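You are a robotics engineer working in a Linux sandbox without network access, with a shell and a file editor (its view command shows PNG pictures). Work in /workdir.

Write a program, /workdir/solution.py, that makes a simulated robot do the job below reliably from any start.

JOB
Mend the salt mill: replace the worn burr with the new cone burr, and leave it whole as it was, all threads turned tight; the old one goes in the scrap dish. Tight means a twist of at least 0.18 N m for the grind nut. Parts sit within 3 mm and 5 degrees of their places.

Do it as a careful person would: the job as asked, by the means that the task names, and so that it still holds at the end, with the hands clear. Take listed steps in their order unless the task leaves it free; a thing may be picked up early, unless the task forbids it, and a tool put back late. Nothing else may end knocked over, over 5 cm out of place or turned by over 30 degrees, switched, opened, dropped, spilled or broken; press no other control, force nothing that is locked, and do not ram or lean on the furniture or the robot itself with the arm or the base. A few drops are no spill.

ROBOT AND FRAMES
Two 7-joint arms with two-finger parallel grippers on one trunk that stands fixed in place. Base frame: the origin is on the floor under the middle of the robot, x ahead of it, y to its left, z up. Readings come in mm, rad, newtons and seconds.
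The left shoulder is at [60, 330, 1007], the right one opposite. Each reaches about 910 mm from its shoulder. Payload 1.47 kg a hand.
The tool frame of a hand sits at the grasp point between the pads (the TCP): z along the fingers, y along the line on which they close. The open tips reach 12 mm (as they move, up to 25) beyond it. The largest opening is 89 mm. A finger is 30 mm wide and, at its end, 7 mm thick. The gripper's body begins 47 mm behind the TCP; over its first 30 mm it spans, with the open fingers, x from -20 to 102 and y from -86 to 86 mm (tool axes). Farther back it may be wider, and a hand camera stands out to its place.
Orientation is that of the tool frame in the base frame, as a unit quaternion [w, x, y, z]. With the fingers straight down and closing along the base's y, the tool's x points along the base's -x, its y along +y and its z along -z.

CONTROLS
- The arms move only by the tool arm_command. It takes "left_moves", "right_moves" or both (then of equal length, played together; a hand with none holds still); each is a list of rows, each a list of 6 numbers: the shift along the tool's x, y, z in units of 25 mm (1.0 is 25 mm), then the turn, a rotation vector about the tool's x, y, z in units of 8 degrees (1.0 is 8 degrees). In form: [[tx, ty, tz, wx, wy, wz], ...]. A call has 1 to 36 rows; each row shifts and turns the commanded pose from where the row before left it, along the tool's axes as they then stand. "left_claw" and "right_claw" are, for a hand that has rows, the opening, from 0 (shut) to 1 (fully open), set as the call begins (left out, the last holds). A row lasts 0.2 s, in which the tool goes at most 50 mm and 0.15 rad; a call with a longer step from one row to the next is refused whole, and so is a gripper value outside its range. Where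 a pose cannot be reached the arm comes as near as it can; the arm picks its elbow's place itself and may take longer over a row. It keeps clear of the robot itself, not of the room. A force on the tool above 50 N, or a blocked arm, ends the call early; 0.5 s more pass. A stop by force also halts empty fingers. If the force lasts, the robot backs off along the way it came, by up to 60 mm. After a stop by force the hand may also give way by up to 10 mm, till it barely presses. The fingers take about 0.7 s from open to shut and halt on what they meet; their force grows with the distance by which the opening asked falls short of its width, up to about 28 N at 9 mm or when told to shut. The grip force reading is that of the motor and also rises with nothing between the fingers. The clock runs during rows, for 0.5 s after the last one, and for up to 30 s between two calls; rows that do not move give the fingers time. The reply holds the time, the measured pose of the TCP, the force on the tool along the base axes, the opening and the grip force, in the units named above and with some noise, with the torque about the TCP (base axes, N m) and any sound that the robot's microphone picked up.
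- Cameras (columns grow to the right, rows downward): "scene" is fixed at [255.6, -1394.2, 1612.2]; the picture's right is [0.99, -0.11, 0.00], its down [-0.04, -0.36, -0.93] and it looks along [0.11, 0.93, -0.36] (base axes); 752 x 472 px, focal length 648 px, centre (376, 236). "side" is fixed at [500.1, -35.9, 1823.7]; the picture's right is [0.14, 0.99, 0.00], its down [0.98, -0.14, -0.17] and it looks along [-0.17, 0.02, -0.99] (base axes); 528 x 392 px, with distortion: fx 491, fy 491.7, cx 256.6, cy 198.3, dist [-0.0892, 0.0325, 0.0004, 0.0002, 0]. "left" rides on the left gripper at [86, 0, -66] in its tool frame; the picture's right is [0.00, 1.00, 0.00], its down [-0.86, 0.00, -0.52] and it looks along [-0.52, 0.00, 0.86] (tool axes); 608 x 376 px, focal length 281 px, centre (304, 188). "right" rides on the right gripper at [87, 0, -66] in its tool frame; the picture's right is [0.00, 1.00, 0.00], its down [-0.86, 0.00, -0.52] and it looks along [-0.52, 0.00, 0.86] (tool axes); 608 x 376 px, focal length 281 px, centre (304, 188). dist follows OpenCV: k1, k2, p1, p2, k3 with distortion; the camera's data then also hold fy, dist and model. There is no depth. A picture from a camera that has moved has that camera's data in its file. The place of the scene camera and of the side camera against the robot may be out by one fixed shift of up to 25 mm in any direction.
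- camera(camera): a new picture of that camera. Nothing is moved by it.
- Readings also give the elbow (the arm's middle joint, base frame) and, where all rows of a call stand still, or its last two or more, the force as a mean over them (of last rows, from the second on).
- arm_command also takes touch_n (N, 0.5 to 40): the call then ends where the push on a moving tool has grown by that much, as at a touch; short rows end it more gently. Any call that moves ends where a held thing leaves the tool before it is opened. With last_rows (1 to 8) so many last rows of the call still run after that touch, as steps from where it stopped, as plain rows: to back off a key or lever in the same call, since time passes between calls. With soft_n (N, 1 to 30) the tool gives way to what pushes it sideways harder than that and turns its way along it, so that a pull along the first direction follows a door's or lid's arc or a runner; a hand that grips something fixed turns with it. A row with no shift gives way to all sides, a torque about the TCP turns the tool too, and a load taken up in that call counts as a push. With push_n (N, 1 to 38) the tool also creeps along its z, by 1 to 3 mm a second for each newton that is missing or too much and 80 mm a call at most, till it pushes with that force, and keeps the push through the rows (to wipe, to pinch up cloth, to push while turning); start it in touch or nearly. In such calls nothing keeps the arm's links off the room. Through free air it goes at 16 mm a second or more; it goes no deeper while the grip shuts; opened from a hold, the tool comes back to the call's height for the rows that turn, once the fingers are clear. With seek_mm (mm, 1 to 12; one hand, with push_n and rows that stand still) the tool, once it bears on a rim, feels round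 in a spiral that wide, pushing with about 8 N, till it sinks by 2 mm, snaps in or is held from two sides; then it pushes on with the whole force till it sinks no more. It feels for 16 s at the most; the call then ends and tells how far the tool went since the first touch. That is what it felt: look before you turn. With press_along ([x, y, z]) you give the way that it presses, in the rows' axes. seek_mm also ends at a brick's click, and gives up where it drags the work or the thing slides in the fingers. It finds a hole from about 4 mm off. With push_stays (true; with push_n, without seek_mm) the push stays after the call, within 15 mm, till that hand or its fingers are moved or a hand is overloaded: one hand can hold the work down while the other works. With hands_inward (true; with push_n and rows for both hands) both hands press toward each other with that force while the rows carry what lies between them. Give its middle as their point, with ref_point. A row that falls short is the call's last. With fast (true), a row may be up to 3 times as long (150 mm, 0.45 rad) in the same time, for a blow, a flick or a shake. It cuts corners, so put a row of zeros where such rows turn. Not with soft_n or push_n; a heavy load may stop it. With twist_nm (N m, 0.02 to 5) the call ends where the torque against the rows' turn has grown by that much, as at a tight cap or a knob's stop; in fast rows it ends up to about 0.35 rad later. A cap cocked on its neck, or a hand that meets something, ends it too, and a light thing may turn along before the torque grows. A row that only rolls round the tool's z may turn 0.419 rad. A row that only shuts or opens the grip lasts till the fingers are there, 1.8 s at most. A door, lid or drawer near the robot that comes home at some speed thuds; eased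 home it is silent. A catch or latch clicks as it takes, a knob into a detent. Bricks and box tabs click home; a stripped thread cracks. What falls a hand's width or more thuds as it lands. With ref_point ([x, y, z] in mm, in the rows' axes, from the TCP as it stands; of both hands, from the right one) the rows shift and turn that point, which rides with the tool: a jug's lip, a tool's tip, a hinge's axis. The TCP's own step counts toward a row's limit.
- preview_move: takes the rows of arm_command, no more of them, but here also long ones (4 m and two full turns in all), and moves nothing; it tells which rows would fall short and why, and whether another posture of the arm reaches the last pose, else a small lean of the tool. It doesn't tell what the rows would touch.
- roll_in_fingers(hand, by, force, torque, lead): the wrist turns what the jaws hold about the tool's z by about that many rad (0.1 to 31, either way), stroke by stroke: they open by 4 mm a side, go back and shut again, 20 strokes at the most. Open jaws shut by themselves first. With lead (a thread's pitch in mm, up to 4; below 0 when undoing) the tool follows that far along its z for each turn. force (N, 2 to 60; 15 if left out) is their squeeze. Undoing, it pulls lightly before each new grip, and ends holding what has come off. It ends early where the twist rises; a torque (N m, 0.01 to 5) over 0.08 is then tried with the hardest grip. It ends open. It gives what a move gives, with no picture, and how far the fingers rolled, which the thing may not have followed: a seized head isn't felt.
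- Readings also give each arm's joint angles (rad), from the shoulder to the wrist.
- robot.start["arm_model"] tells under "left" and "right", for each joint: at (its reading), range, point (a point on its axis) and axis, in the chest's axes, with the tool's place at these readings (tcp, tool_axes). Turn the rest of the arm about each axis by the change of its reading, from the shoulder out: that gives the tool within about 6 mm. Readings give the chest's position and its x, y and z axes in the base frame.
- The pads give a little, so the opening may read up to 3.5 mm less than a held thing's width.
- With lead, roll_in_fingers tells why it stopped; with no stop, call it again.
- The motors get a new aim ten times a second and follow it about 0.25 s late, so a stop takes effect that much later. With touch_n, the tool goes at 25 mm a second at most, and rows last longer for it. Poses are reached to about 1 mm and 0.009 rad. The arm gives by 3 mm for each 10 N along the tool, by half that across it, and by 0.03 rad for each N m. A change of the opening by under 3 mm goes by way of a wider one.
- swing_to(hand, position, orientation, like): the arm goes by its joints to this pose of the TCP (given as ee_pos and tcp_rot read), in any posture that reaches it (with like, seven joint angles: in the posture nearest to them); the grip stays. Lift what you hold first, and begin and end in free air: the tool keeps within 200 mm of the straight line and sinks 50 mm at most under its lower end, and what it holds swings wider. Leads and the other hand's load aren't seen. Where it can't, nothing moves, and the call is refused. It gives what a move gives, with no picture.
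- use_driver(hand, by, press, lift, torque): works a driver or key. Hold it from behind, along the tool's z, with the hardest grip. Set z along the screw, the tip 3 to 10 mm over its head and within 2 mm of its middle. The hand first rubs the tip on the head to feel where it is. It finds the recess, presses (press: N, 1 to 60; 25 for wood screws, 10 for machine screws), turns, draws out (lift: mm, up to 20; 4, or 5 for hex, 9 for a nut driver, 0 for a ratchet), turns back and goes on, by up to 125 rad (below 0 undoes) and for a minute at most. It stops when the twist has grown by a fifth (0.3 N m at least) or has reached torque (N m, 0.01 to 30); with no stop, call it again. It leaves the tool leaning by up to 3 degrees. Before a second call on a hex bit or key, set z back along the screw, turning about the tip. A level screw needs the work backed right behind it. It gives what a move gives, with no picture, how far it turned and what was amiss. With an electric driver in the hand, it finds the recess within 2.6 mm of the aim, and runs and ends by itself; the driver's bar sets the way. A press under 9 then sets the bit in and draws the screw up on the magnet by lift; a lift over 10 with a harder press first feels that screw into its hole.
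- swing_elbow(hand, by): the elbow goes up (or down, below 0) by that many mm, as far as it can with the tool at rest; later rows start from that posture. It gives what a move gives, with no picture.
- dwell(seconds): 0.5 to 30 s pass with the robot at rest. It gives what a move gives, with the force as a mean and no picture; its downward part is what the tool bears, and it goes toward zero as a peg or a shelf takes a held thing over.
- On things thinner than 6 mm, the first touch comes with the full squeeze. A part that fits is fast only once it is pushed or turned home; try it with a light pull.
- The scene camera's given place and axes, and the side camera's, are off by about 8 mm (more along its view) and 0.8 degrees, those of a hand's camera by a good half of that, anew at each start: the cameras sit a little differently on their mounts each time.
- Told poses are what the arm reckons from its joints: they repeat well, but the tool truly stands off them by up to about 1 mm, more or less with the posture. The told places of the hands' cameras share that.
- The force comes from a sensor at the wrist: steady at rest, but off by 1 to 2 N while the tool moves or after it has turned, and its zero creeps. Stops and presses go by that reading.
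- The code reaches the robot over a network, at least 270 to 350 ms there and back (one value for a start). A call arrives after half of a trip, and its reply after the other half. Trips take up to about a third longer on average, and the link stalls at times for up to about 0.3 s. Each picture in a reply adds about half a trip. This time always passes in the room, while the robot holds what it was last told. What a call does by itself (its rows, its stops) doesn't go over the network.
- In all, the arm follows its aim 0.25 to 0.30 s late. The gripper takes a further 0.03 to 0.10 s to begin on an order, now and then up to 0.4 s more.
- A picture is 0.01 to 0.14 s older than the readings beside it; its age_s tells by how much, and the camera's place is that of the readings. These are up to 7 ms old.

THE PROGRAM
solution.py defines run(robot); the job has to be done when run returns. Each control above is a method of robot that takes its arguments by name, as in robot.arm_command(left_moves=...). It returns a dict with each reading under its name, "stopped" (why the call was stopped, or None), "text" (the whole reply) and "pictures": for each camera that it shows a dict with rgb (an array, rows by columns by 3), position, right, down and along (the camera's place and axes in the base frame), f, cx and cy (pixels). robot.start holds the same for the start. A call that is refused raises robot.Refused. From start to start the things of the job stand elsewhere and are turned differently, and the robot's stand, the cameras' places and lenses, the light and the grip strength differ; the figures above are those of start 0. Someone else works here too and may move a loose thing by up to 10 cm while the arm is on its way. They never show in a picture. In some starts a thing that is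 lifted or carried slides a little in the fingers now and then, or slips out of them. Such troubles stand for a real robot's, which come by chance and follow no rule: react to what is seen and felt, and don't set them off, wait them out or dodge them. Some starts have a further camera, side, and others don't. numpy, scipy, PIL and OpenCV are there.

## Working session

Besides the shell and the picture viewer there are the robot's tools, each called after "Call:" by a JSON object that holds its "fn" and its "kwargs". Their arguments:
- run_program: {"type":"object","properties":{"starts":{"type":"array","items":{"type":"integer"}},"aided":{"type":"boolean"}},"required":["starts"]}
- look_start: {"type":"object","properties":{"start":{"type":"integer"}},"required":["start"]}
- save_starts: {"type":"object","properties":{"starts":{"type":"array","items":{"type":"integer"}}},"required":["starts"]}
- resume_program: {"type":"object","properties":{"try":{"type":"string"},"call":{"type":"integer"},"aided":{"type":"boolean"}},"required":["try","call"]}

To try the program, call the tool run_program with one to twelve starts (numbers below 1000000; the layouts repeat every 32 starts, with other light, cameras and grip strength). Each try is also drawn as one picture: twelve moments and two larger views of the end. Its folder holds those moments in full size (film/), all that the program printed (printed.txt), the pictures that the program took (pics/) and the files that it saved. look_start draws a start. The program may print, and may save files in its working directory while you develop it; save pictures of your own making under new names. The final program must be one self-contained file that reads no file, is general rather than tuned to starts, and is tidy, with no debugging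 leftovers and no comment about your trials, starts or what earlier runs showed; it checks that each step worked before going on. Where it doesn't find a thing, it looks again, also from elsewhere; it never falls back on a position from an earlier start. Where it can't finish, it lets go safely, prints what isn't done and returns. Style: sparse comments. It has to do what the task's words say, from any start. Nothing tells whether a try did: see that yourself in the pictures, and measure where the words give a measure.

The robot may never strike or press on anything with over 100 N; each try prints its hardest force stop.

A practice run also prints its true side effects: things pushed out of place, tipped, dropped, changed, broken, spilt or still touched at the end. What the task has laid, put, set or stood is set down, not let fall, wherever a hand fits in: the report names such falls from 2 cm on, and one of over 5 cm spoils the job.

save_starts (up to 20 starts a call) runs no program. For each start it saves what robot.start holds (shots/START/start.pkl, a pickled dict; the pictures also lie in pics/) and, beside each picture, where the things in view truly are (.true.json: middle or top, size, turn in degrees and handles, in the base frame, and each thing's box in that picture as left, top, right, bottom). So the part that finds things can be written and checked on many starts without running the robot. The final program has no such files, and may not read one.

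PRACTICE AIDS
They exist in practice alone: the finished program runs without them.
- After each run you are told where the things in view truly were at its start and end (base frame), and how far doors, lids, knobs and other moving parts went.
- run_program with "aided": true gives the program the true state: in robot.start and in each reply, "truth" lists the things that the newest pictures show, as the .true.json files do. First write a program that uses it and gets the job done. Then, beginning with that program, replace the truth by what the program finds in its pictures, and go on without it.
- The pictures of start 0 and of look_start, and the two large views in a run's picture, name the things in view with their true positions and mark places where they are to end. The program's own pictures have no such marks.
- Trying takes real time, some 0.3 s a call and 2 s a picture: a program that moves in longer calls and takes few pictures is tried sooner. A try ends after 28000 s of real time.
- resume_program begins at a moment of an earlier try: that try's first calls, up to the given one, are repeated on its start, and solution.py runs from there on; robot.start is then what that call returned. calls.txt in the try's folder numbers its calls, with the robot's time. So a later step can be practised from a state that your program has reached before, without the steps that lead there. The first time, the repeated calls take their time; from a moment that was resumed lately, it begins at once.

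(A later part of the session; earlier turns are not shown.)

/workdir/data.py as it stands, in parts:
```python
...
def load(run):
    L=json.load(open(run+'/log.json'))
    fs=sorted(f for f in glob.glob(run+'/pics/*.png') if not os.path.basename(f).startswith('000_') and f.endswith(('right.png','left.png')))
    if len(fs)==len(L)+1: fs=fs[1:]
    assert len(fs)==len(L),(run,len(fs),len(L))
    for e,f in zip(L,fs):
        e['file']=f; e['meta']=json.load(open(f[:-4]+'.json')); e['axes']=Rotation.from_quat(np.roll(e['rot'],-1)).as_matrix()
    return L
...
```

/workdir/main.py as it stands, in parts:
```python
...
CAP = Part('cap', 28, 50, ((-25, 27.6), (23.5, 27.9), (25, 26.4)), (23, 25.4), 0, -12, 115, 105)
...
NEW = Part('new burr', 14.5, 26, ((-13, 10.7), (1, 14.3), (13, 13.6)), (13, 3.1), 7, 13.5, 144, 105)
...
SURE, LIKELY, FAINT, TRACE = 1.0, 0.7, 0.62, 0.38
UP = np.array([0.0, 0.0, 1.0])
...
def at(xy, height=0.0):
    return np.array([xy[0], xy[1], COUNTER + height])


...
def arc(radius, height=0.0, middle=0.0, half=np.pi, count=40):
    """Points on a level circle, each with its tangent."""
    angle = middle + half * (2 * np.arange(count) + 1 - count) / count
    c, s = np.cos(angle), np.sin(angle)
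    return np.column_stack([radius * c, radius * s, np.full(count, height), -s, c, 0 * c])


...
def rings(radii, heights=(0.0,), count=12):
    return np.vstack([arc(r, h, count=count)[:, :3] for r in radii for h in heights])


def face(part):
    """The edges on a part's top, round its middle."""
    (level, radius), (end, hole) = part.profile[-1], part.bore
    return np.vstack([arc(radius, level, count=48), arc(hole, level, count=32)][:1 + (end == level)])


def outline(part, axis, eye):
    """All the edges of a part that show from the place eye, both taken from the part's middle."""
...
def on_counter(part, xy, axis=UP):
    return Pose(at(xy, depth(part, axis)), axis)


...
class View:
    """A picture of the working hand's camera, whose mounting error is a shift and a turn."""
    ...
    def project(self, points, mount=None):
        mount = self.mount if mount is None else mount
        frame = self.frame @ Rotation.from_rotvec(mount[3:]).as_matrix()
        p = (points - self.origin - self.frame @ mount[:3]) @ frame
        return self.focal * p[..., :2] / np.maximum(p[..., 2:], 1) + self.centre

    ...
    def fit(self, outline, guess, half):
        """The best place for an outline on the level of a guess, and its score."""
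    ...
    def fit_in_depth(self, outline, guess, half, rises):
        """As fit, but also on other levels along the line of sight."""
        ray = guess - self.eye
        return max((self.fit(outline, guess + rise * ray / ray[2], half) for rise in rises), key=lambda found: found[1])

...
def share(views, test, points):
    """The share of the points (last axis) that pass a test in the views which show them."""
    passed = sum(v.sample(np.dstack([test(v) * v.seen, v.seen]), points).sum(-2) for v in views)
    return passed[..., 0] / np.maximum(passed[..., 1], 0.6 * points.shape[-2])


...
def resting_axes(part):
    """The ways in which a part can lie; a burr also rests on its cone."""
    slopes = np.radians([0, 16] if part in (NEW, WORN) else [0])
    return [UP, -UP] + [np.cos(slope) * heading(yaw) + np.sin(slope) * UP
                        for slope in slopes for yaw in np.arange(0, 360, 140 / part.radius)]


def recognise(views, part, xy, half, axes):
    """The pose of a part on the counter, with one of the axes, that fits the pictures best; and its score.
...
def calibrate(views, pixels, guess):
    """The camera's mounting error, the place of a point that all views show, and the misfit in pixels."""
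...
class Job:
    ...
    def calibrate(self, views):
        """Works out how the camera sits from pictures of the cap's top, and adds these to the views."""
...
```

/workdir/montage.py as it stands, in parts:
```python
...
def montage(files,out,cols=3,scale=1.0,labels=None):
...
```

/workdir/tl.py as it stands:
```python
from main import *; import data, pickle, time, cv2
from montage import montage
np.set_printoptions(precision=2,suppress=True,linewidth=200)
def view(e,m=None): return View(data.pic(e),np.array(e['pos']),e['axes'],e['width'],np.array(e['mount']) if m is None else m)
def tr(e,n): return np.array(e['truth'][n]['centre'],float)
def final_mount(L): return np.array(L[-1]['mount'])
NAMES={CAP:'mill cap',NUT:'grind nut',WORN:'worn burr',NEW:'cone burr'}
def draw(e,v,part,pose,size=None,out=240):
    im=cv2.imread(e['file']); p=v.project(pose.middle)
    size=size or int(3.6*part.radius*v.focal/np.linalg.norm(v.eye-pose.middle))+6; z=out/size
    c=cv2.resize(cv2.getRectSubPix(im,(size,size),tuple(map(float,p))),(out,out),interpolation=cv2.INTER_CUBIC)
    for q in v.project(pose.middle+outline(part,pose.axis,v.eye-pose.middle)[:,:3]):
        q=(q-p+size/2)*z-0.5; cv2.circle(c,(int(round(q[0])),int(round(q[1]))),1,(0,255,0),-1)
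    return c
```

Call:
{"fn": "run_program", "kwargs": {"starts": [80,81,82,83,84,85,86,87,88,89,90,91], "aided": false}}

```text
start 80: the program ran to its end; ended at 625 s after 330 calls; force stops 0; side effects: none; picture: runs/044_start80/film.png
truly, at the start (base frame, mm): salt mill middle [631.0, -219.0, 962.0], turned -160.0 degrees; cone burr middle [556.0, -161.0, 903.0], turned 66.0 degrees; mill cap middle [631.0, -219.0, 1020.0], turned -160.0 degrees; scrap top [600.0, 11.0, 894.0], turned -109.0 degrees
truly, at the end (base frame, mm): salt mill middle [631.0, -219.0, 962.0], turned -160.0 degrees; cone burr middle [631.0, -219.0, 1008.0], turned -83.0 degrees; mill cap middle [631.0, -219.0, 1020.0], turned -155.0 degrees; worn burr middle [600.0, 12.0, 907.0], turned -158.0 degrees; scrap top [600.0, 11.0, 894.0], turned -109.0 degrees; kitchen scale tare button middle [754.0, -345.0, 909.0], slid to -0.0 (shut 0.0, open 2.0)
truly, parts that move: kettle switch turns from 0 (shut) to 14 (open) degrees: 0 at the start, 0 to 0 on the way, 0 at the end; kitchen scale tare button slides from 0 (shut) to 2 (open) mm: -0 at the start, -0 to -0 on the way, -0 at the end; kettle lid turns from 0 (shut) to 82 (open) degrees: -0 at the start, -0 to -0 on the way, -0 at the end; cutlery drawer slides from 0 (shut) to 420 (open) mm: 0 at the start, 0 to 0 on the way, 0 at the end; cloth drawer slides from 0 (shut) to 420 (open) mm: 0 at the start, 0 to 0 on the way, 0 at the end; store cupboard door turns from 0 (shut) to 100 (open) degrees: 0 at the start, 0 to 0 on the way, 0 at the end
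The mill is mended.

start 81: the program ran to its end; ended at 703 s after 356 calls; force stops 0; side effects: none; picture: runs/044_start81/film.png
truly, at the start (base frame, mm): salt mill middle [609.0, -82.0, 962.0], turned -136.0 degrees; cone burr middle [681.0, -208.0, 903.0], turned -97.0 degrees; mill cap middle [609.0, -82.0, 1020.0], turned -136.0 degrees; scrap top [558.0, 94.0, 894.0], turned -128.0 degrees; scrap dish middle [558.0, 94.0, 900.0], turned -128.0 degrees
truly, at the end (base frame, mm): salt mill middle [608.0, -84.0, 962.0], turned -135.0 degrees; cone burr middle [609.0, -84.0, 1008.0], turned 73.0 degrees; mill cap middle [608.0, -84.0, 1020.0], turned -135.0 degrees; worn burr middle [557.0, 95.0, 907.0], turned -137.0 degrees; scrap top [558.0, 94.0, 894.0], turned -128.0 degrees; scrap dish middle [558.0, 94.0, 900.0], turned -128.0 degrees
truly, parts that move: kettle switch turns from 0 (shut) to 14 (open) degrees: 0 at the start, 0 to 0 on the way, 0 at the end; kitchen scale tare button slides from 0 (shut) to 2 (open) mm: -0 at the start, -0 to -0 on the way, -0 at the end; kettle lid turns from 0 (shut) to 82 (open) degrees: -0 at the start, -0 to -0 on the way, -0 at the end; cutlery drawer slides from 0 (shut) to 420 (open) mm: 0 at the start, 0 to 0 on the way, 0 at the end; cloth drawer slides from 0 (shut) to 420 (open) mm: 0 at the start, 0 to 0 on the way, 0 at the end; store cupboard door turns from 0 (shut) to 100 (open) degrees: 0 at the start, 0 to 0 on the way, 0 at the end
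The mill is mended.

start 82: the program ran to its end; ended at 643 s after 333 calls; force stops 0; side effects: none; picture: runs/044_start82/film.png
truly, at the start (base frame, mm): salt mill middle [499.0, -78.0, 962.0], turned -121.0 degrees; cone burr middle [616.0, -59.0, 903.0], turned -142.0 degrees; mill cap middle [499.0, -78.0, 1020.0], turned -121.0 degrees; scrap top [503.0, 96.0, 894.0], turned -114.0 degrees; scrap dish middle [503.0, 96.0, 900.0], turned -114.0 degrees
truly, at the end (base frame, mm): salt mill middle [500.0, -76.0, 962.0], turned -121.0 degrees; cone burr middle [500.0, -77.0, 1008.0], turned -145.0 degrees; mill cap middle [500.0, -76.0, 1020.0], turned -120.0 degrees; worn burr middle [502.0, 95.0, 907.0], turned -118.0 degrees; scrap top [503.0, 96.0, 894.0], turned -114.0 degrees; kitchen scale tare button middle [704.0, -245.0, 909.0], slid to -0.0 (shut 0.0, open 2.0); scrap dish middle [503.0, 96.0, 900.0], turned -114.0 degrees; cereal bowl middle [740.0, -380.0, 921.0], turned -90.0 degrees
truly, parts that move: kettle switch turns from 0 (shut) to 14 (open) degrees: 0 at the start, 0 to 0 on the way, 0 at the end; kettle lid turns from 0 (shut) to 82 (open) degrees: -0 at the start, -0 to -0 on the way, -0 at the end; kitchen scale tare button slides from 0 (shut) to 2 (open) mm: -0 at the start, -0 to -0 on the way, -0 at the end; cutlery drawer slides from 0 (shut) to 420 (open) mm: 0 at the start, 0 to 0 on the way, 0 at the end; cloth drawer slides from 0 (shut) to 420 (open) mm: 0 at the start, 0 to 0 on the way, 0 at the end; store cupboard door turns from 0 (shut) to 100 (open) degrees: 0 at the start, 0 to 0 on the way, 0 at the end
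The mill is mended.

start 83: the program ran to its end; ended at 367 s after 182 calls; force stops 0; side effects: none; picture: runs/044_start83/film.png
truly, at the start (base frame, mm): salt mill middle [576.0, -21.0, 962.0], turned -98.0 degrees; cone burr middle [693.0, 72.0, 903.0], turned 6.0 degrees; mill cap middle [576.0, -21.0, 1020.0], turned -98.0 degrees; scrap top [581.0, 148.0, 894.0], turned -177.0 degrees; scrap dish middle [581.0, 148.0, 900.0], turned -177.0 degrees
truly, at the end (base frame, mm): salt mill middle [576.0, -21.0, 962.0], turned -98.0 degrees; cone burr middle [640.0, 30.0, 903.0], turned 18.0 degrees; grind nut middle [610.0, -280.0, 897.0], turned -58.0 degrees; mill cap middle [630.0, -180.0, 915.0], turned -125.0 degrees; worn burr middle [581.0, 149.0, 907.0], turned -86.0 degrees; scrap top [581.0, 148.0, 894.0], turned -177.0 degrees; scrap dish middle [581.0, 148.0, 900.0], turned -177.0 degrees
truly, parts that move: kitchen scale tare button slides from 0 (shut) to 2 (open) mm: -0 at the start, -0 to -0 on the way, -0 at the end; kettle switch turns from 0 (shut) to 14 (open) degrees: 0 at the start, 0 to 0 on the way, 0 at the end; kettle lid turns from 0 (shut) to 82 (open) degrees: -0 at the start, -0 to -0 on the way, -0 at the end; cutlery drawer slides from 0 (shut) to 420 (open) mm: 0 at the start, 0 to 0 on the way, 0 at the end; cloth drawer slides from 0 (shut) to 420 (open) mm: 0 at the start, 0 to 0 on the way, 0 at the end; store cupboard door turns from 0 (shut) to 100 (open) degrees: 0 at the start, 0 to 0 on the way, 0 at the end
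Stopped: the new burr cannot be reached. Not done: fit the new burr; set the grind nut on; tighten the grind nut; put the cap back.

start 84: the program ran to its end; ended at 633 s after 336 calls; force stops 0; side effects: none; picture: runs/044_start84/film.png
truly, at the start (base frame, mm): salt mill middle [457.0, -51.0, 962.0], turned -120.0 degrees; cone burr middle [476.0, 47.0, 903.0], turned 63.0 degrees; mill cap middle [457.0, -51.0, 1020.0], turned -120.0 degrees; scrap top [463.0, 140.0, 894.0], turned -84.0 degrees; scrap dish middle [463.0, 140.0, 900.0], turned -84.0 degrees; teaspoon middle [620.0, 50.0, 897.0], turned -90.0 degrees
truly, at the end (base frame, mm): salt mill middle [458.0, -49.0, 962.0], turned -119.0 degrees; cone burr middle [458.0, -49.0, 1008.0], turned -52.0 degrees; mill cap middle [458.0, -49.0, 1020.0], turned -119.0 degrees; worn burr middle [463.0, 140.0, 907.0], turned -121.0 degrees; scrap top [463.0, 140.0, 894.0], turned -84.0 degrees; scrap dish middle [463.0, 140.0, 900.0], turned -84.0 degrees; kitchen scale tare button middle [654.0, -245.0, 909.0], slid to -0.0 (shut 0.0, open 2.0); cereal bowl middle [690.0, -380.0, 921.0], turned -90.0 degrees
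truly, parts that move: kettle switch turns from 0 (shut) to 14 (open) degrees: 0 at the start, 0 to 0 on the way, 0 at the end; kettle lid turns from 0 (shut) to 82 (open) degrees: -0 at the start, -0 to -0 on the way, -0 at the end; kitchen scale tare button slides from 0 (shut) to 2 (open) mm: -0 at the start, -0 to -0 on the way, -0 at the end; store cupboard door turns from 0 (shut) to 100 (open) degrees: 0 at the start, 0 to 0 on the way, 0 at the end; cloth drawer slides from 0 (shut) to 420 (open) mm: 0 at the start, 0 to 0 on the way, 0 at the end
The mill is mended.

start 85: the program ran to its end; ended at 531 s after 255 calls; force stops 0; side effects: none; picture: runs/044_start85/film.png
truly, at the start (base frame, mm): salt mill middle [494.0, -196.0, 962.0], turned -64.0 degrees; cone burr middle [601.0, -184.0, 903.0], turned 58.0 degrees; mill cap middle [494.0, -196.0, 1020.0], turned -64.0 degrees; scrap top [556.0, -36.0, 894.0], turned 10.0 degrees; scrap dish middle [556.0, -36.0, 900.0], turned 10.0 degrees
truly, at the end (base frame, mm): salt mill middle [494.0, -196.0, 962.0], turned -64.0 degrees; cone burr middle [557.0, -125.0, 903.0], turned 15.0 degrees; grind nut middle [510.0, -460.0, 897.0], turned -21.0 degrees; mill cap middle [528.0, -360.0, 915.0], turned -80.0 degrees; worn burr middle [556.0, -36.0, 907.0], turned -65.0 degrees; scrap top [556.0, -36.0, 894.0], turned 10.0 degrees; kitchen scale tare button middle [704.0, -345.0, 909.0], slid to -0.0 (shut 0.0, open 2.0); cereal bowl middle [740.0, -480.0, 921.0], turned -90.0 degrees; scrap dish middle [556.0, -36.0, 900.0], turned 10.0 degrees
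truly, parts that move: kettle switch turns from 0 (shut) to 14 (open) degrees: 0 at the start, 0 to 0 on the way, 0 at the end; kettle lid turns from 0 (shut) to 82 (open) degrees: -0 at the start, -0 to -0 on the way, -0 at the end; kitchen scale tare button slides from 0 (shut) to 2 (open) mm: -0 at the start, -0 to -0 on the way, -0 at the end; cutlery drawer slides from 0 (shut) to 420 (open) mm: 0 at the start, 0 to 0 on the way, 0 at the end; cloth drawer slides from 0 (shut) to 420 (open) mm: 0 at the start, 0 to 0 on the way, 0 at the end; store cupboard door turns from 0 (shut) to 100 (open) degrees: 0 at the start, 0 to 0 on the way, 0 at the end
Stopped: the new burr was not found on the counter. Not done: fit the new burr; set the grind nut on; tighten the grind nut; put the cap back.

start 86: the program ran to its end; ended at 658 s after 352 calls; force stops 0; side effects: none; picture: runs/044_start86/film.png
truly, at the start (base frame, mm): salt mill middle [559.0, -58.0, 962.0], turned -66.0 degrees; cone burr middle [714.0, -145.0, 903.0], turned -30.0 degrees; mill cap middle [559.0, -58.0, 1020.0], turned -66.0 degrees; scrap top [677.0, -8.0, 894.0], turned -81.0 degrees
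truly, at the end (base frame, mm): salt mill middle [559.0, -59.0, 962.0], turned -66.0 degrees; cone burr middle [559.0, -59.0, 1008.0], turned 156.0 degrees; mill cap middle [559.0, -59.0, 1020.0], turned -66.0 degrees; worn burr middle [675.0, -7.0, 907.0], turned -69.0 degrees; scrap top [677.0, -8.0, 894.0], turned -81.0 degrees
truly, parts that move: kitchen scale tare button slides from 0 (shut) to 2 (open) mm: -0 at the start, -0 to -0 on the way, -0 at the end; kettle switch turns from 0 (shut) to 14 (open) degrees: 0 at the start, 0 to 0 on the way, 0 at the end; kettle lid turns from 0 (shut) to 82 (open) degrees: -0 at the start, -0 to -0 on the way, -0 at the end; cutlery drawer slides from 0 (shut) to 420 (open) mm: 0 at the start, 0 to 0 on the way, 0 at the end; cloth drawer slides from 0 (shut) to 420 (open) mm: 0 at the start, 0 to 0 on the way, 0 at the end; store cupboard door turns from 0 (shut) to 100 (open) degrees: 0 at the start, 0 to 0 on the way, 0 at the end
The mill is mended.

start 87: the program ran to its end; ended at 642 s after 335 calls; force stops 0; side effects: none; picture: runs/044_start87/film.png
truly, at the start (base frame, mm): salt mill middle [522.0, -34.0, 962.0], turned -146.0 degrees; cone burr middle [630.0, -144.0, 903.0], turned -163.0 degrees; mill cap middle [522.0, -34.0, 1020.0], turned -146.0 degrees; scrap top [549.0, 98.0, 894.0], turned -71.0 degrees; scrap dish middle [549.0, 98.0, 900.0], turned -71.0 degrees
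truly, at the end (base frame, mm): salt mill middle [522.0, -33.0, 962.0], turned -146.0 degrees; cone burr middle [522.0, -33.0, 1008.0], turned 141.0 degrees; mill cap middle [522.0, -33.0, 1020.0], turned -146.0 degrees; worn burr middle [548.0, 99.0, 907.0], turned -146.0 degrees; scrap top [549.0, 98.0, 894.0], turned -71.0 degrees; scrap dish middle [549.0, 98.0, 900.0], turned -71.0 degrees
truly, parts that move: kettle switch turns from 0 (shut) to 14 (open) degrees: 0 at the start, 0 to 0 on the way, 0 at the end; kitchen scale tare button slides from 0 (shut) to 2 (open) mm: -0 at the start, -0 to -0 on the way, -0 at the end; kettle lid turns from 0 (shut) to 82 (open) degrees: -0 at the start, -0 to -0 on the way, -0 at the end; store cupboard door turns from 0 (shut) to 100 (open) degrees: 0 at the start, 0 to 0 on the way, 0 at the end; cutlery drawer slides from 0 (shut) to 420 (open) mm: 0 at the start, 0 to 0 on the way, 0 at the end; cloth drawer slides from 0 (shut) to 420 (open) mm: 0 at the start, 0 to 0 on the way, 0 at the end
The mill is mended.

start 88: the program ran to its end; ended at 642 s after 332 calls; force stops 0; side effects: none; picture: runs/044_start88/film.png
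truly, at the start (base frame, mm): salt mill middle [614.0, -239.0, 962.0], turned -166.0 degrees; cone burr middle [516.0, -172.0, 903.0], turned -97.0 degrees; mill cap middle [614.0, -239.0, 1020.0], turned -166.0 degrees; scrap top [506.0, -12.0, 894.0], turned 133.0 degrees; scrap dish middle [506.0, -12.0, 900.0], turned 133.0 degrees
truly, at the end (base frame, mm): salt mill middle [614.0, -238.0, 962.0], turned -167.0 degrees; cone burr middle [614.0, -238.0, 1008.0], turned -116.0 degrees; mill cap middle [614.0, -238.0, 1020.0], turned -165.0 degrees; worn burr middle [505.0, -13.0, 907.0], turned -162.0 degrees; scrap top [506.0, -12.0, 894.0], turned 133.0 degrees; kitchen scale tare button middle [704.0, -345.0, 909.0], slid to -0.0 (shut 0.0, open 2.0); cereal bowl middle [740.0, -480.0, 921.0], turned -90.0 degrees; scrap dish middle [506.0, -12.0, 900.0], turned 133.0 degrees
truly, parts that move: kettle switch turns from 0 (shut) to 14 (open) degrees: 0 at the start, 0 to 0 on the way, 0 at the end; kettle lid turns from 0 (shut) to 82 (open) degrees: -0 at the start, -0 to -0 on the way, -0 at the end; kitchen scale tare button slides from 0 (shut) to 2 (open) mm: -0 at the start, -0 to -0 on the way, -0 at the end; cutlery drawer slides from 0 (shut) to 420 (open) mm: 0 at the start, 0 to 0 on the way, 0 at the end; store cupboard door turns from 0 (shut) to 100 (open) degrees: 0 at the start, 0 to 0 on the way, 0 at the end; cloth drawer slides from 0 (shut) to 420 (open) mm: 0 at the start, 0 to 0 on the way, 0 at the end
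The mill is mended.

start 89: the program ran to its end; ended at 625 s after 341 calls; force stops 0; side effects: none; picture: runs/044_start89/film.png
truly, at the start (base frame, mm): salt mill middle [521.0, -122.0, 962.0], turned -41.0 degrees; cone burr middle [514.0, 19.0, 903.0], turned -148.0 degrees; mill cap middle [521.0, -122.0, 1020.0], turned -41.0 degrees; scrap top [532.0, 121.0, 894.0], turned 89.0 degrees
truly, at the end (base frame, mm): salt mill middle [521.0, -119.0, 962.0], turned -42.0 degrees; cone burr middle [521.0, -119.0, 1008.0], turned 135.0 degrees; mill cap middle [521.0, -119.0, 1020.0], turned -42.0 degrees; worn burr middle [530.0, 120.0, 907.0], turned -40.0 degrees; scrap top [532.0, 121.0, 894.0], turned 89.0 degrees; scrap dish middle [532.0, 121.0, 900.0], turned 89.0 degrees; cereal bowl middle [740.0, -330.0, 921.0], turned -90.0 degrees; kitchen scale tare button middle [704.0, -195.0, 909.0], slid to -0.0 (shut 0.0, open 2.0)
truly, parts that move: kettle switch turns from 0 (shut) to 14 (open) degrees: 0 at the start, 0 to 0 on the way, 0 at the end; kettle lid turns from 0 (shut) to 82 (open) degrees: -0 at the start, -0 to -0 on the way, -0 at the end; kitchen scale tare button slides from 0 (shut) to 2 (open) mm: -0 at the start, -0 to -0 on the way, -0 at the end; cutlery drawer slides from 0 (shut) to 420 (open) mm: 0 at the start, 0 to 0 on the way, 0 at the end; cloth drawer slides from 0 (shut) to 420 (open) mm: 0 at the start, 0 to 0 on the way, 0 at the end; store cupboard door turns from 0 (shut) to 100 (open) degrees: 0 at the start, 0 to 0 on the way, 0 at the end
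The mill is mended.

start 90: the program ran to its end; ended at 614 s after 334 calls; force stops 0; side effects: none; picture: runs/044_start90/film.png
truly, at the start (base frame, mm): salt mill middle [543.0, -205.0, 962.0], turned -40.0 degrees; cone burr middle [421.0, -144.0, 903.0], turned 79.0 degrees; mill cap middle [543.0, -205.0, 1020.0], turned -40.0 degrees; scrap top [471.0, 29.0, 894.0], turned -115.0 degrees; scrap dish middle [471.0, 29.0, 900.0], turned -115.0 degrees; teaspoon middle [620.0, -50.0, 897.0], turned -90.0 degrees
truly, at the end (base frame, mm): salt mill middle [543.0, -205.0, 962.0], turned -42.0 degrees; cone burr middle [544.0, -205.0, 1008.0], turned 63.0 degrees; mill cap middle [543.0, -205.0, 1020.0], turned -40.0 degrees; worn burr middle [471.0, 28.0, 907.0], turned -42.0 degrees; scrap top [471.0, 29.0, 894.0], turned -115.0 degrees; kitchen scale tare button middle [654.0, -345.0, 909.0], slid to -0.0 (shut 0.0, open 2.0); cereal bowl middle [690.0, -480.0, 921.0], turned -90.0 degrees; kitchen scale middle [740.0, -290.0, 899.0], turned -90.0 degrees; teaspoon middle [620.0, -50.0, 897.0], turned -90.0 degrees
truly, parts that move: kettle lid turns from 0 (shut) to 82 (open) degrees: -0 at the start, -0 to -0 on the way, -0 at the end; kettle switch turns from 0 (shut) to 14 (open) degrees: 0 at the start, 0 to 0 on the way, 0 at the end; kitchen scale tare button slides from 0 (shut) to 2 (open) mm: -0 at the start, -0 to -0 on the way, -0 at the end; cutlery drawer slides from 0 (shut) to 420 (open) mm: 0 at the start, 0 to 0 on the way, 0 at the end; cloth drawer slides from 0 (shut) to 420 (open) mm: 0 at the start, 0 to 0 on the way, 0 at the end; store cupboard door turns from 0 (shut) to 100 (open) degrees: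 0 at the start, 0 to 0 on the way, 0 at the end
The mill is mended.

start 91: the program ran to its end; ended at 625 s after 334 calls; force stops 0; side effects: none; picture: runs/044_start91/film.png
truly, at the start (base frame, mm): salt mill middle [595.0, -201.0, 962.0], turned -108.0 degrees; cone burr middle [437.0, -59.0, 903.0], turned 70.0 degrees; mill cap middle [595.0, -201.0, 1020.0], turned -108.0 degrees; scrap top [504.0, 46.0, 894.0], turned 114.0 degrees; scrap dish middle [504.0, 46.0, 900.0], turned 114.0 degrees; teaspoon middle [670.0, 50.0, 897.0], turned -90.0 degrees
truly, at the end (base frame, mm): salt mill middle [594.0, -203.0, 962.0], turned -108.0 degrees; cone burr middle [595.0, -202.0, 1008.0], turned 57.0 degrees; mill cap middle [594.0, -203.0, 1020.0], turned -108.0 degrees; worn burr middle [504.0, 48.0, 907.0], turned -114.0 degrees; scrap top [504.0, 46.0, 894.0], turned 114.0 degrees; kitchen scale tare button middle [704.0, -245.0, 909.0], slid to -0.0 (shut 0.0, open 2.0); cereal bowl middle [740.0, -380.0, 921.0], turned -90.0 degrees
truly, parts that move: kettle switch turns from 0 (shut) to 14 (open) degrees: 0 at the start, 0 to 0 on the way, 0 at the end; kettle lid turns from 0 (shut) to 82 (open) degrees: -0 at the start, -0 to -0 on the way, -0 at the end; kitchen scale tare button slides from 0 (shut) to 2 (open) mm: -0 at the start, -0 to -0 on the way, -0 at the end; cutlery drawer slides from 0 (shut) to 420 (open) mm: 0 at the start, 0 to 0 on the way, 0 at the end; cloth drawer slides from 0 (shut) to 420 (open) mm: 0 at the start, 0 to 0 on the way, 0 at the end; store cupboard door turns from 0 (shut) to 100 (open) degrees: 0 at the start, 0 to 0 on the way, 0 at the end
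The mill is mended.
```

```bash
cd /workdir; cat > cams.py <<'E'
import json,glob,os,sys
import numpy as np
def cams(run):
    d=f'/workdir/runs/{run}/'
    calls=[l.split() for l in open(d+'calls.txt') if l[0].isdigit()]
    cs=[c for c in calls if c[-1]=='camera']
    fs=sorted(glob.glob(d+'pics/*_right.json'))[1:]
    out=[]
    for c,f in zip(cs,fs):
        j=json.load(open(f)); p=np.array(j['position']);F=np.array([j['right'],j['down'],j['along']])
        y=F[0]; z=-0.5171*F[1]+0.856*F[2]; z/=np.linalg.norm(z); x=np.cross(y,z)
        out.append(dict(call=int(c[0]),time=float(c[1]),file=f[:-5]+'.png',tcp=p-87*x+66*z,axes=np.array([x,y,z]).T,meta=j))
    return out
if __name__=='__main__':
    for e in cams(sys.argv[1])[-int(sys.argv[2]):]:
        y,z=e['axes'].T[1:]
        print(e['call'],os.path.basename(e['file'])[:3],np.round(e['tcp']-[0,0,890]).astype(int),round(np.degrees(np.arctan2(-y[0],y[1]))),round(np.degrees(np.arccos(min(1,-z[2])))),end=' | ')
E
python cams.py 044_start85 48; echo; echo; python cams.py 044_start83 20; cat mk.py montage.py
```

```text
54 068 [ 528 -360   58] 156 0 | 59 074 [ 494 -196  195] 127 0 | 61 077 [ 493 -195  195] -143 0 | 118 147 [ 493 -196  196] -143 0 | 120 149 [ 493 -197  196] 127 0 | 132 162 [554 -34 219] 172 0 | 135 166 [555 -37  84] 171 0 | 140 171 [556 -36  88] 171 0 | 143 174 [ 494 -197  196] 127 0 | 145 177 [ 493 -195  196] -143 0 | 148 180 [ 600 -185  195] -128 0 | 150 182 [ 600 -184  195] 142 0 | 153 186 [ 601 -184   59] -165 0 | 157 190 [ 601 -184   39] -165 1 | 159 192 [ 601 -184   39] -165 1 | 165 199 [ 602 -184  196] -128 0 | 167 201 [ 602 -184  195] 141 0 | 170 205 [450 100 249] 0 0 | 172 207 [ 451 -101  249] 0 0 | 174 209 [ 451 -300  250] -20 0 | 176 211 [ 556 -125  196] -86 0 | 178 213 [ 554 -126  195] -175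 0 | 182 218 [ 556 -126   78] -175 0 | 186 222 [ 557 -127   78] -86 0 | 189 225 [ 481 -150  195] -42 0 | 191 227 [ 480 -150  195] -132 0 | 195 232 [ 493 -152  179] -144 0 | 199 236 [ 494 -151  179] -54 0 | 202 239 [ 539 -320  195] -143 0 | 204 242 [ 539 -319  195] 127 0 | 206 244 [ 524 -165  195] -180 0 | 208 246 [ 525 -165  196] -89 0 | 212 250 [ 521 -161  158] -84 0 | 216 255 [ 521 -161  158] -173 0 | 219 258 [ 601 -185  211] 172 0 | 221 260 [ 601 -264  210] 172 0 | 223 262 [ 531 -114  211] -128 0 | 225 264 [495   5 195] -143 0 | 227 266 [495   6 196] 127 0 | 230 270 [ 531 -204  211] 102 0 | 232 272 [ 492 -185  211] -58 0 | 235 275 [562 100 250] 1 13 | 237 277 [595  24 196] -143 4 | 239 280 [595  25 196] 127 4 | 243 284 [580  15  79] 135 0 | 247 288 [579  14  78] -135 0 | 250 292 [561 -99 250] 0 0 | 252 294 [ 561 -301  250] -22 0 | 

63 079 [575 -20 195] -143 0 | 120 149 [578 -21 195] -144 0 | 122 152 [576 -22 195] 127 0 | 134 165 [581 148 220] 173 19 | 137 168 [577 147  87] -177 8 | 142 174 [577 148  89] -178 8 | 145 177 [576 -21 196] -143 0 | 147 179 [574 -22 195] 127 0 | 150 183 [693  72 196] 128 25 | 152 185 [692  71 195] -143 25 | 155 188 [689  71  59] -178 16 | 161 195 [692  71 194] -143 25 | 163 197 [691  71 195] 127 25 | 166 201 [450 101 249] 0 0 | 168 203 [ 450 -100  250] 0 0 | 170 205 [ 450 -299  250] -21 0 | 172 207 [616  29 196] -83 7 | 174 209 [615  29 195] -172 7 | 177 213 [600  16 196] -173 4 | 179 215 [600  16 196] -83 4 | """mk.py BODYFILE RUN:CALL ... : solution.py = main + dev + a run() that rebuilds the Job's state for the matching case and runs the body"""
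import sys,json,pickle,re,numpy as np,base64,zlib,os
from tl import *
body=open(sys.argv[1]).read(); cases={}
for arg in sys.argv[2:]:
    run,call=arg.split(':'); call=int(call)
    cache=f'/tmp/case_{run}_{call}.pkl'
    if not os.path.exists(cache):
        s=int(run.split('start')[1]); st=pickle.load(open(f'shots/{s%32}/start.pkl','rb'))
        t=[float(l.split()[1]) for l in open(f'runs/{run}/calls.txt') if l.split()[0]==str(call)][0]
        A=data.load(f'runs/{run}'); e=[e for e in A if e['call']<=call][-1]; T={k:v['centre'] for k,v in e['truth'].items()}
        m=np.array(e['mount']); V=[view(x,m) for x in A[:9]]; T0={k:v['centre'] for k,v in A[8]['truth'].items()}
        sp,room,cl=map_counter(V,(620,-100),[(*T0['salt mill'][:2],29,155),(*T0['scrap dish'][:2],64,20),(*T0['cone burr'][:2],15,26)])
        pickle.dump(dict(name=arg,t=t,mount=e['mount'],mill=e['mill'],T=T,room=room.astype(int).tolist(),cl=cl.tolist(),chest=list(map(float,st['chest position'])),
            model={k:dict(point=[list(map(float,p)) for p in st['arm_model'][k]['point']]) for k in ('left','right')}),open(cache,'wb'))
    cases[arg]=pickle.load(open(cache,'rb'))
src=open('main.py').read()+open('dev.py').read()+f'''
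def run(robot):
    import base64,zlib,pickle
    C=min(pickle.loads(zlib.decompress(base64.b64decode({base64.b64encode(zlib.compress(pickle.dumps(list(cases.values()))))!r}))),key=lambda c:abs(c['t']-robot.start['time']))
    case=C['name']; T0=C['T']
    robot.start.setdefault('arm_model', C['model']); robot.start.setdefault('chest position', C['chest'])
    j = Job(_Robot(robot)); h = j.hand
    j.mount[:] = C['mount']; j.mill = np.array(C['mill']); j.dish = np.array(T0['scrap dish'][:2])
    j.spots,j.room,j.clutter=grid(at((620,-100)),(350,480),5.0),np.array(C['room'],float),np.array(C['cl']).reshape(-1,4)
    h.yaw = WORK_YAW; h.sync()
    if j.holder.pos[2] < 1000: j.holder.pitch = HOLD_PITCH; j.holding = True
    j.stack=[p for p in (WORN,NEW,NUT,CAP) if _NAMES[p] in T0 and apart(T0[_NAMES[p]],j.mill)<8 and T0[_NAMES[p]][2]>990]
    j.loose={{p:on_counter(p,T0[_NAMES[p]]) for p in (NEW,NUT,CAP) if _NAMES[p] in T0 and T0[_NAMES[p]][2]<930}}
    print(case,robot.start['time'])
'''+''.join('    '+l+'\n' for l in body.split('\n'))
open('solution.py','w').write(src)
import sys,cv2,numpy as np
def montage(files,out,cols=3,scale=1.0,labels=None):
    ims=[]
    for i,f in enumerate(files):
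        im=cv2.imread(f) if isinstance(f,str) else f
        if im is None: continue
        if scale!=1: im=cv2.resize(im,None,fx=scale,fy=scale,interpolation=cv2.INTER_AREA if scale<1 else cv2.INTER_CUBIC)
        im=im.copy()
        lab=labels[i] if labels else (f[-32:] if isinstance(f,str) else str(i))
        cv2.putText(im,lab,(3,12),cv2.FONT_HERSHEY_SIMPLEX,0.42,(0,255,255),1)
        ims.append(im)
    h=max(i.shape[0] for i in ims); w=max(i.shape[1] for i in ims)
    rows=(len(ims)+cols-1)//cols
    M=np.zeros((rows*h,cols*w,3),np.uint8)
    for k,im in enumerate(ims):
        r,c=divmod(k,cols); M[r*h:r*h+im.shape[0],c*w:c*w+im.shape[1]]=im
    cv2.imwrite(out,M)
if __name__=='__main__':
    montage(sys.argv[4:],sys.argv[1],int(sys.argv[2]),float(sys.argv[3]))
```

```bash
cd /workdir && python montage.py v/a.png 2 0.9 runs/044_start85/pics/{211,213,218,222}_right.png
```

```text
(no output)
```

View /workdir/v/a.png

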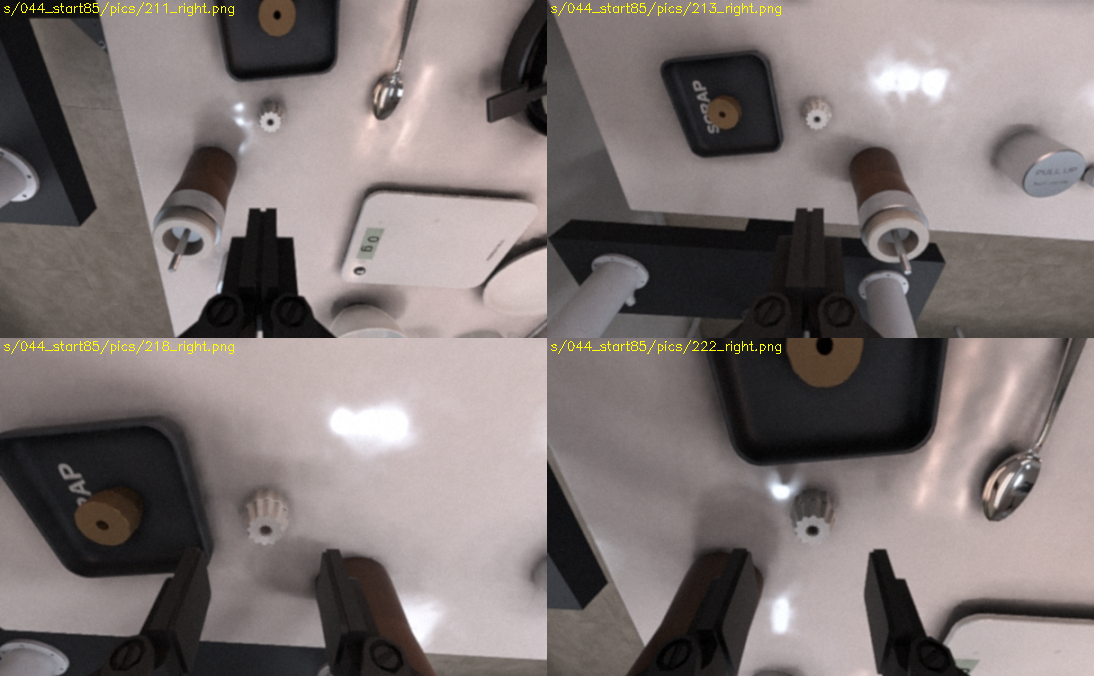

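```bash
cd /workdir && cat > ul.py <<'E'
from tl import *
from cams import cams
def uview(e,mount,width=0):
    pic=dict(e['meta']); pic['rgb']=cv2.imread(e['file'])[...,::-1].copy()
    return View(pic,e['tcp'],e['axes'],width,mount)
def umount(C,mill):
    mount=np.zeros(6); top=at(mill,155); rim=arc(CAP.profile[-1][1],count=48); new=[];px=[]
    for e in C[3:9]:
        v=uview(e,mount,89); spot,score=v.fit_in_depth(rim,top,36,np.arange(-12,13,4))
        if score>SURE: new.append(v); px.append(v.project(spot))
    for _ in range(2):
        mount[:],top,mis=calibrate(new,px,top); px=[v.project(v.fit(rim,top,3)[0]) for v in new]
    return mount
E
cat > t34.py <<'E'
from ul import *
C=cams('044_start85'); m=umount(C,(494,-196)); print(m)
E={e['call']:e for e in C}
for calls,w,xy in (((148,150),51,(601,-184)),((176,178),0,(557,-125)),((182,186),51,(557,-125))):
    V=[uview(E[c],m,w) for c in calls]
    print(calls,'UP',recognise(V,NEW,xy,8,[UP]),'\n  all',recognise(V,NEW,xy,10,resting_axes(NEW)))
    p=on_counter(NEW,xy)
    print('  face',[round(v.fit(face(NEW),p.middle,6)[1],2) for v in V],'outline',[round(v.fit(outline(NEW,UP,v.eye-p.middle),p.middle,6)[1],2) for v in V],'rusty',share(V,rusty,p.middle+rings([4,8])))
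ims=[]
for c in (176,178,182,186):
    v=uview(E[c],m,51); ims.append(draw(E[c],v,NEW,on_counter(NEW,(557,-125)),out=280))
cv2.imwrite('v/a.png',np.hstack(ims))
E
python t34.py
```

```text
[ 4.74 -1.25  1.58  0.   -0.   -0.  ]
(148, 150) UP (Pose(middle=array([ 600.65, -184.56,  903.  ]), axis=array([0., 0., 1.])), np.float64(1.2520313128309355)) 
  all (Pose(middle=array([ 600.64, -184.57,  903.  ]), axis=array([0., 0., 1.])), np.float64(1.2520231745892847))
  face [np.float64(1.26), np.float64(1.36)] outline [np.float64(1.16), np.float64(1.34)] rusty 0.0
(176, 178) UP (Pose(middle=array([ 560.75, -120.03,  903.  ]), axis=array([0., 0., 1.])), np.float64(0.5156349059282666)) 
  all (Pose(middle=array([ 557.2 , -126.15,  903.  ]), axis=array([-0., -0., -1.])), np.float64(0.7868540209623823))
  face [np.float64(0.56), np.float64(0.52)] outline [np.float64(0.49), np.float64(0.54)] rusty 0.0
(182, 186) UP (Pose(middle=array([ 557.45, -125.59,  903.  ]), axis=array([0., 0., 1.])), np.float64(0.3702787378247552)) 
  all (Pose(middle=array([ 557.48, -125.62,  903.  ]), axis=array([-0., -0., -1.])), np.float64(0.6048159506768542))
  face [np.float64(0.58), np.float64(0.55)] outline [np.float64(0.38), np.float64(0.41)] rusty 0.0
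```

View /workdir/v/a.png

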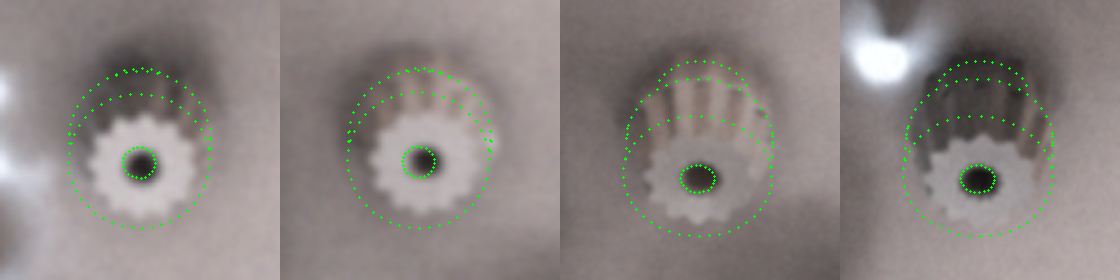

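```bash
cd /workdir && grep -n dwell runs/044_start8[35]/calls.txt; cat > t35.py <<'E'
from ul import *
C=cams('044_start83'); m=umount(C,(576,-21)); print(m)
E={e['call']:e for e in C}
for calls,w,xy,h in (((172,174),0,(615,30),20),((177,179),51,(600,16),10),((172,174),0,(640,30),10)):
    V=[uview(E[c],m,w) for c in calls]
    print(calls,'UP',recognise(V,NEW,xy,8,[UP]),'\n  all',recognise(V,NEW,xy,h,resting_axes(NEW)))
montage([E[c]['file'] for c in (166,168,172,174)],'v/a.png',2,0.9)
E
python t35.py
```

```text
runs/044_start83/calls.txt:157:157 310.5 s dwell
runs/044_start85/calls.txt:163:163 339.4 s dwell
[ 2.67  5.   -1.46  0.    0.01 -0.  ]
(172, 174) UP (Pose(middle=array([609.76,  30.73, 903.  ]), axis=array([0., 0., 1.])), np.float64(0.1621796754239281)) 
  all (Pose(middle=array([600.34,  16.51, 903.87]), axis=array([-0.6 , -0.75,  0.28])), np.float64(0.6140162988202715))
(177, 179) UP (Pose(middle=array([593.02,  24.58, 903.  ]), axis=array([0., 0., 1.])), np.float64(0.10712160301877553)) 
  all (Pose(middle=array([600.52,  15.58, 903.87]), axis=array([-0.6 , -0.75,  0.28])), np.float64(0.6190356117575981))
(172, 174) UP (Pose(middle=array([639.89,  29.24, 903.  ]), axis=array([0., 0., 1.])), np.float64(1.3921463063890855)) 
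  all (Pose(middle=array([639.91,  29.25, 903.  ]), axis=array([0., 0., 1.])), np.float64(1.3921420023389866))
```

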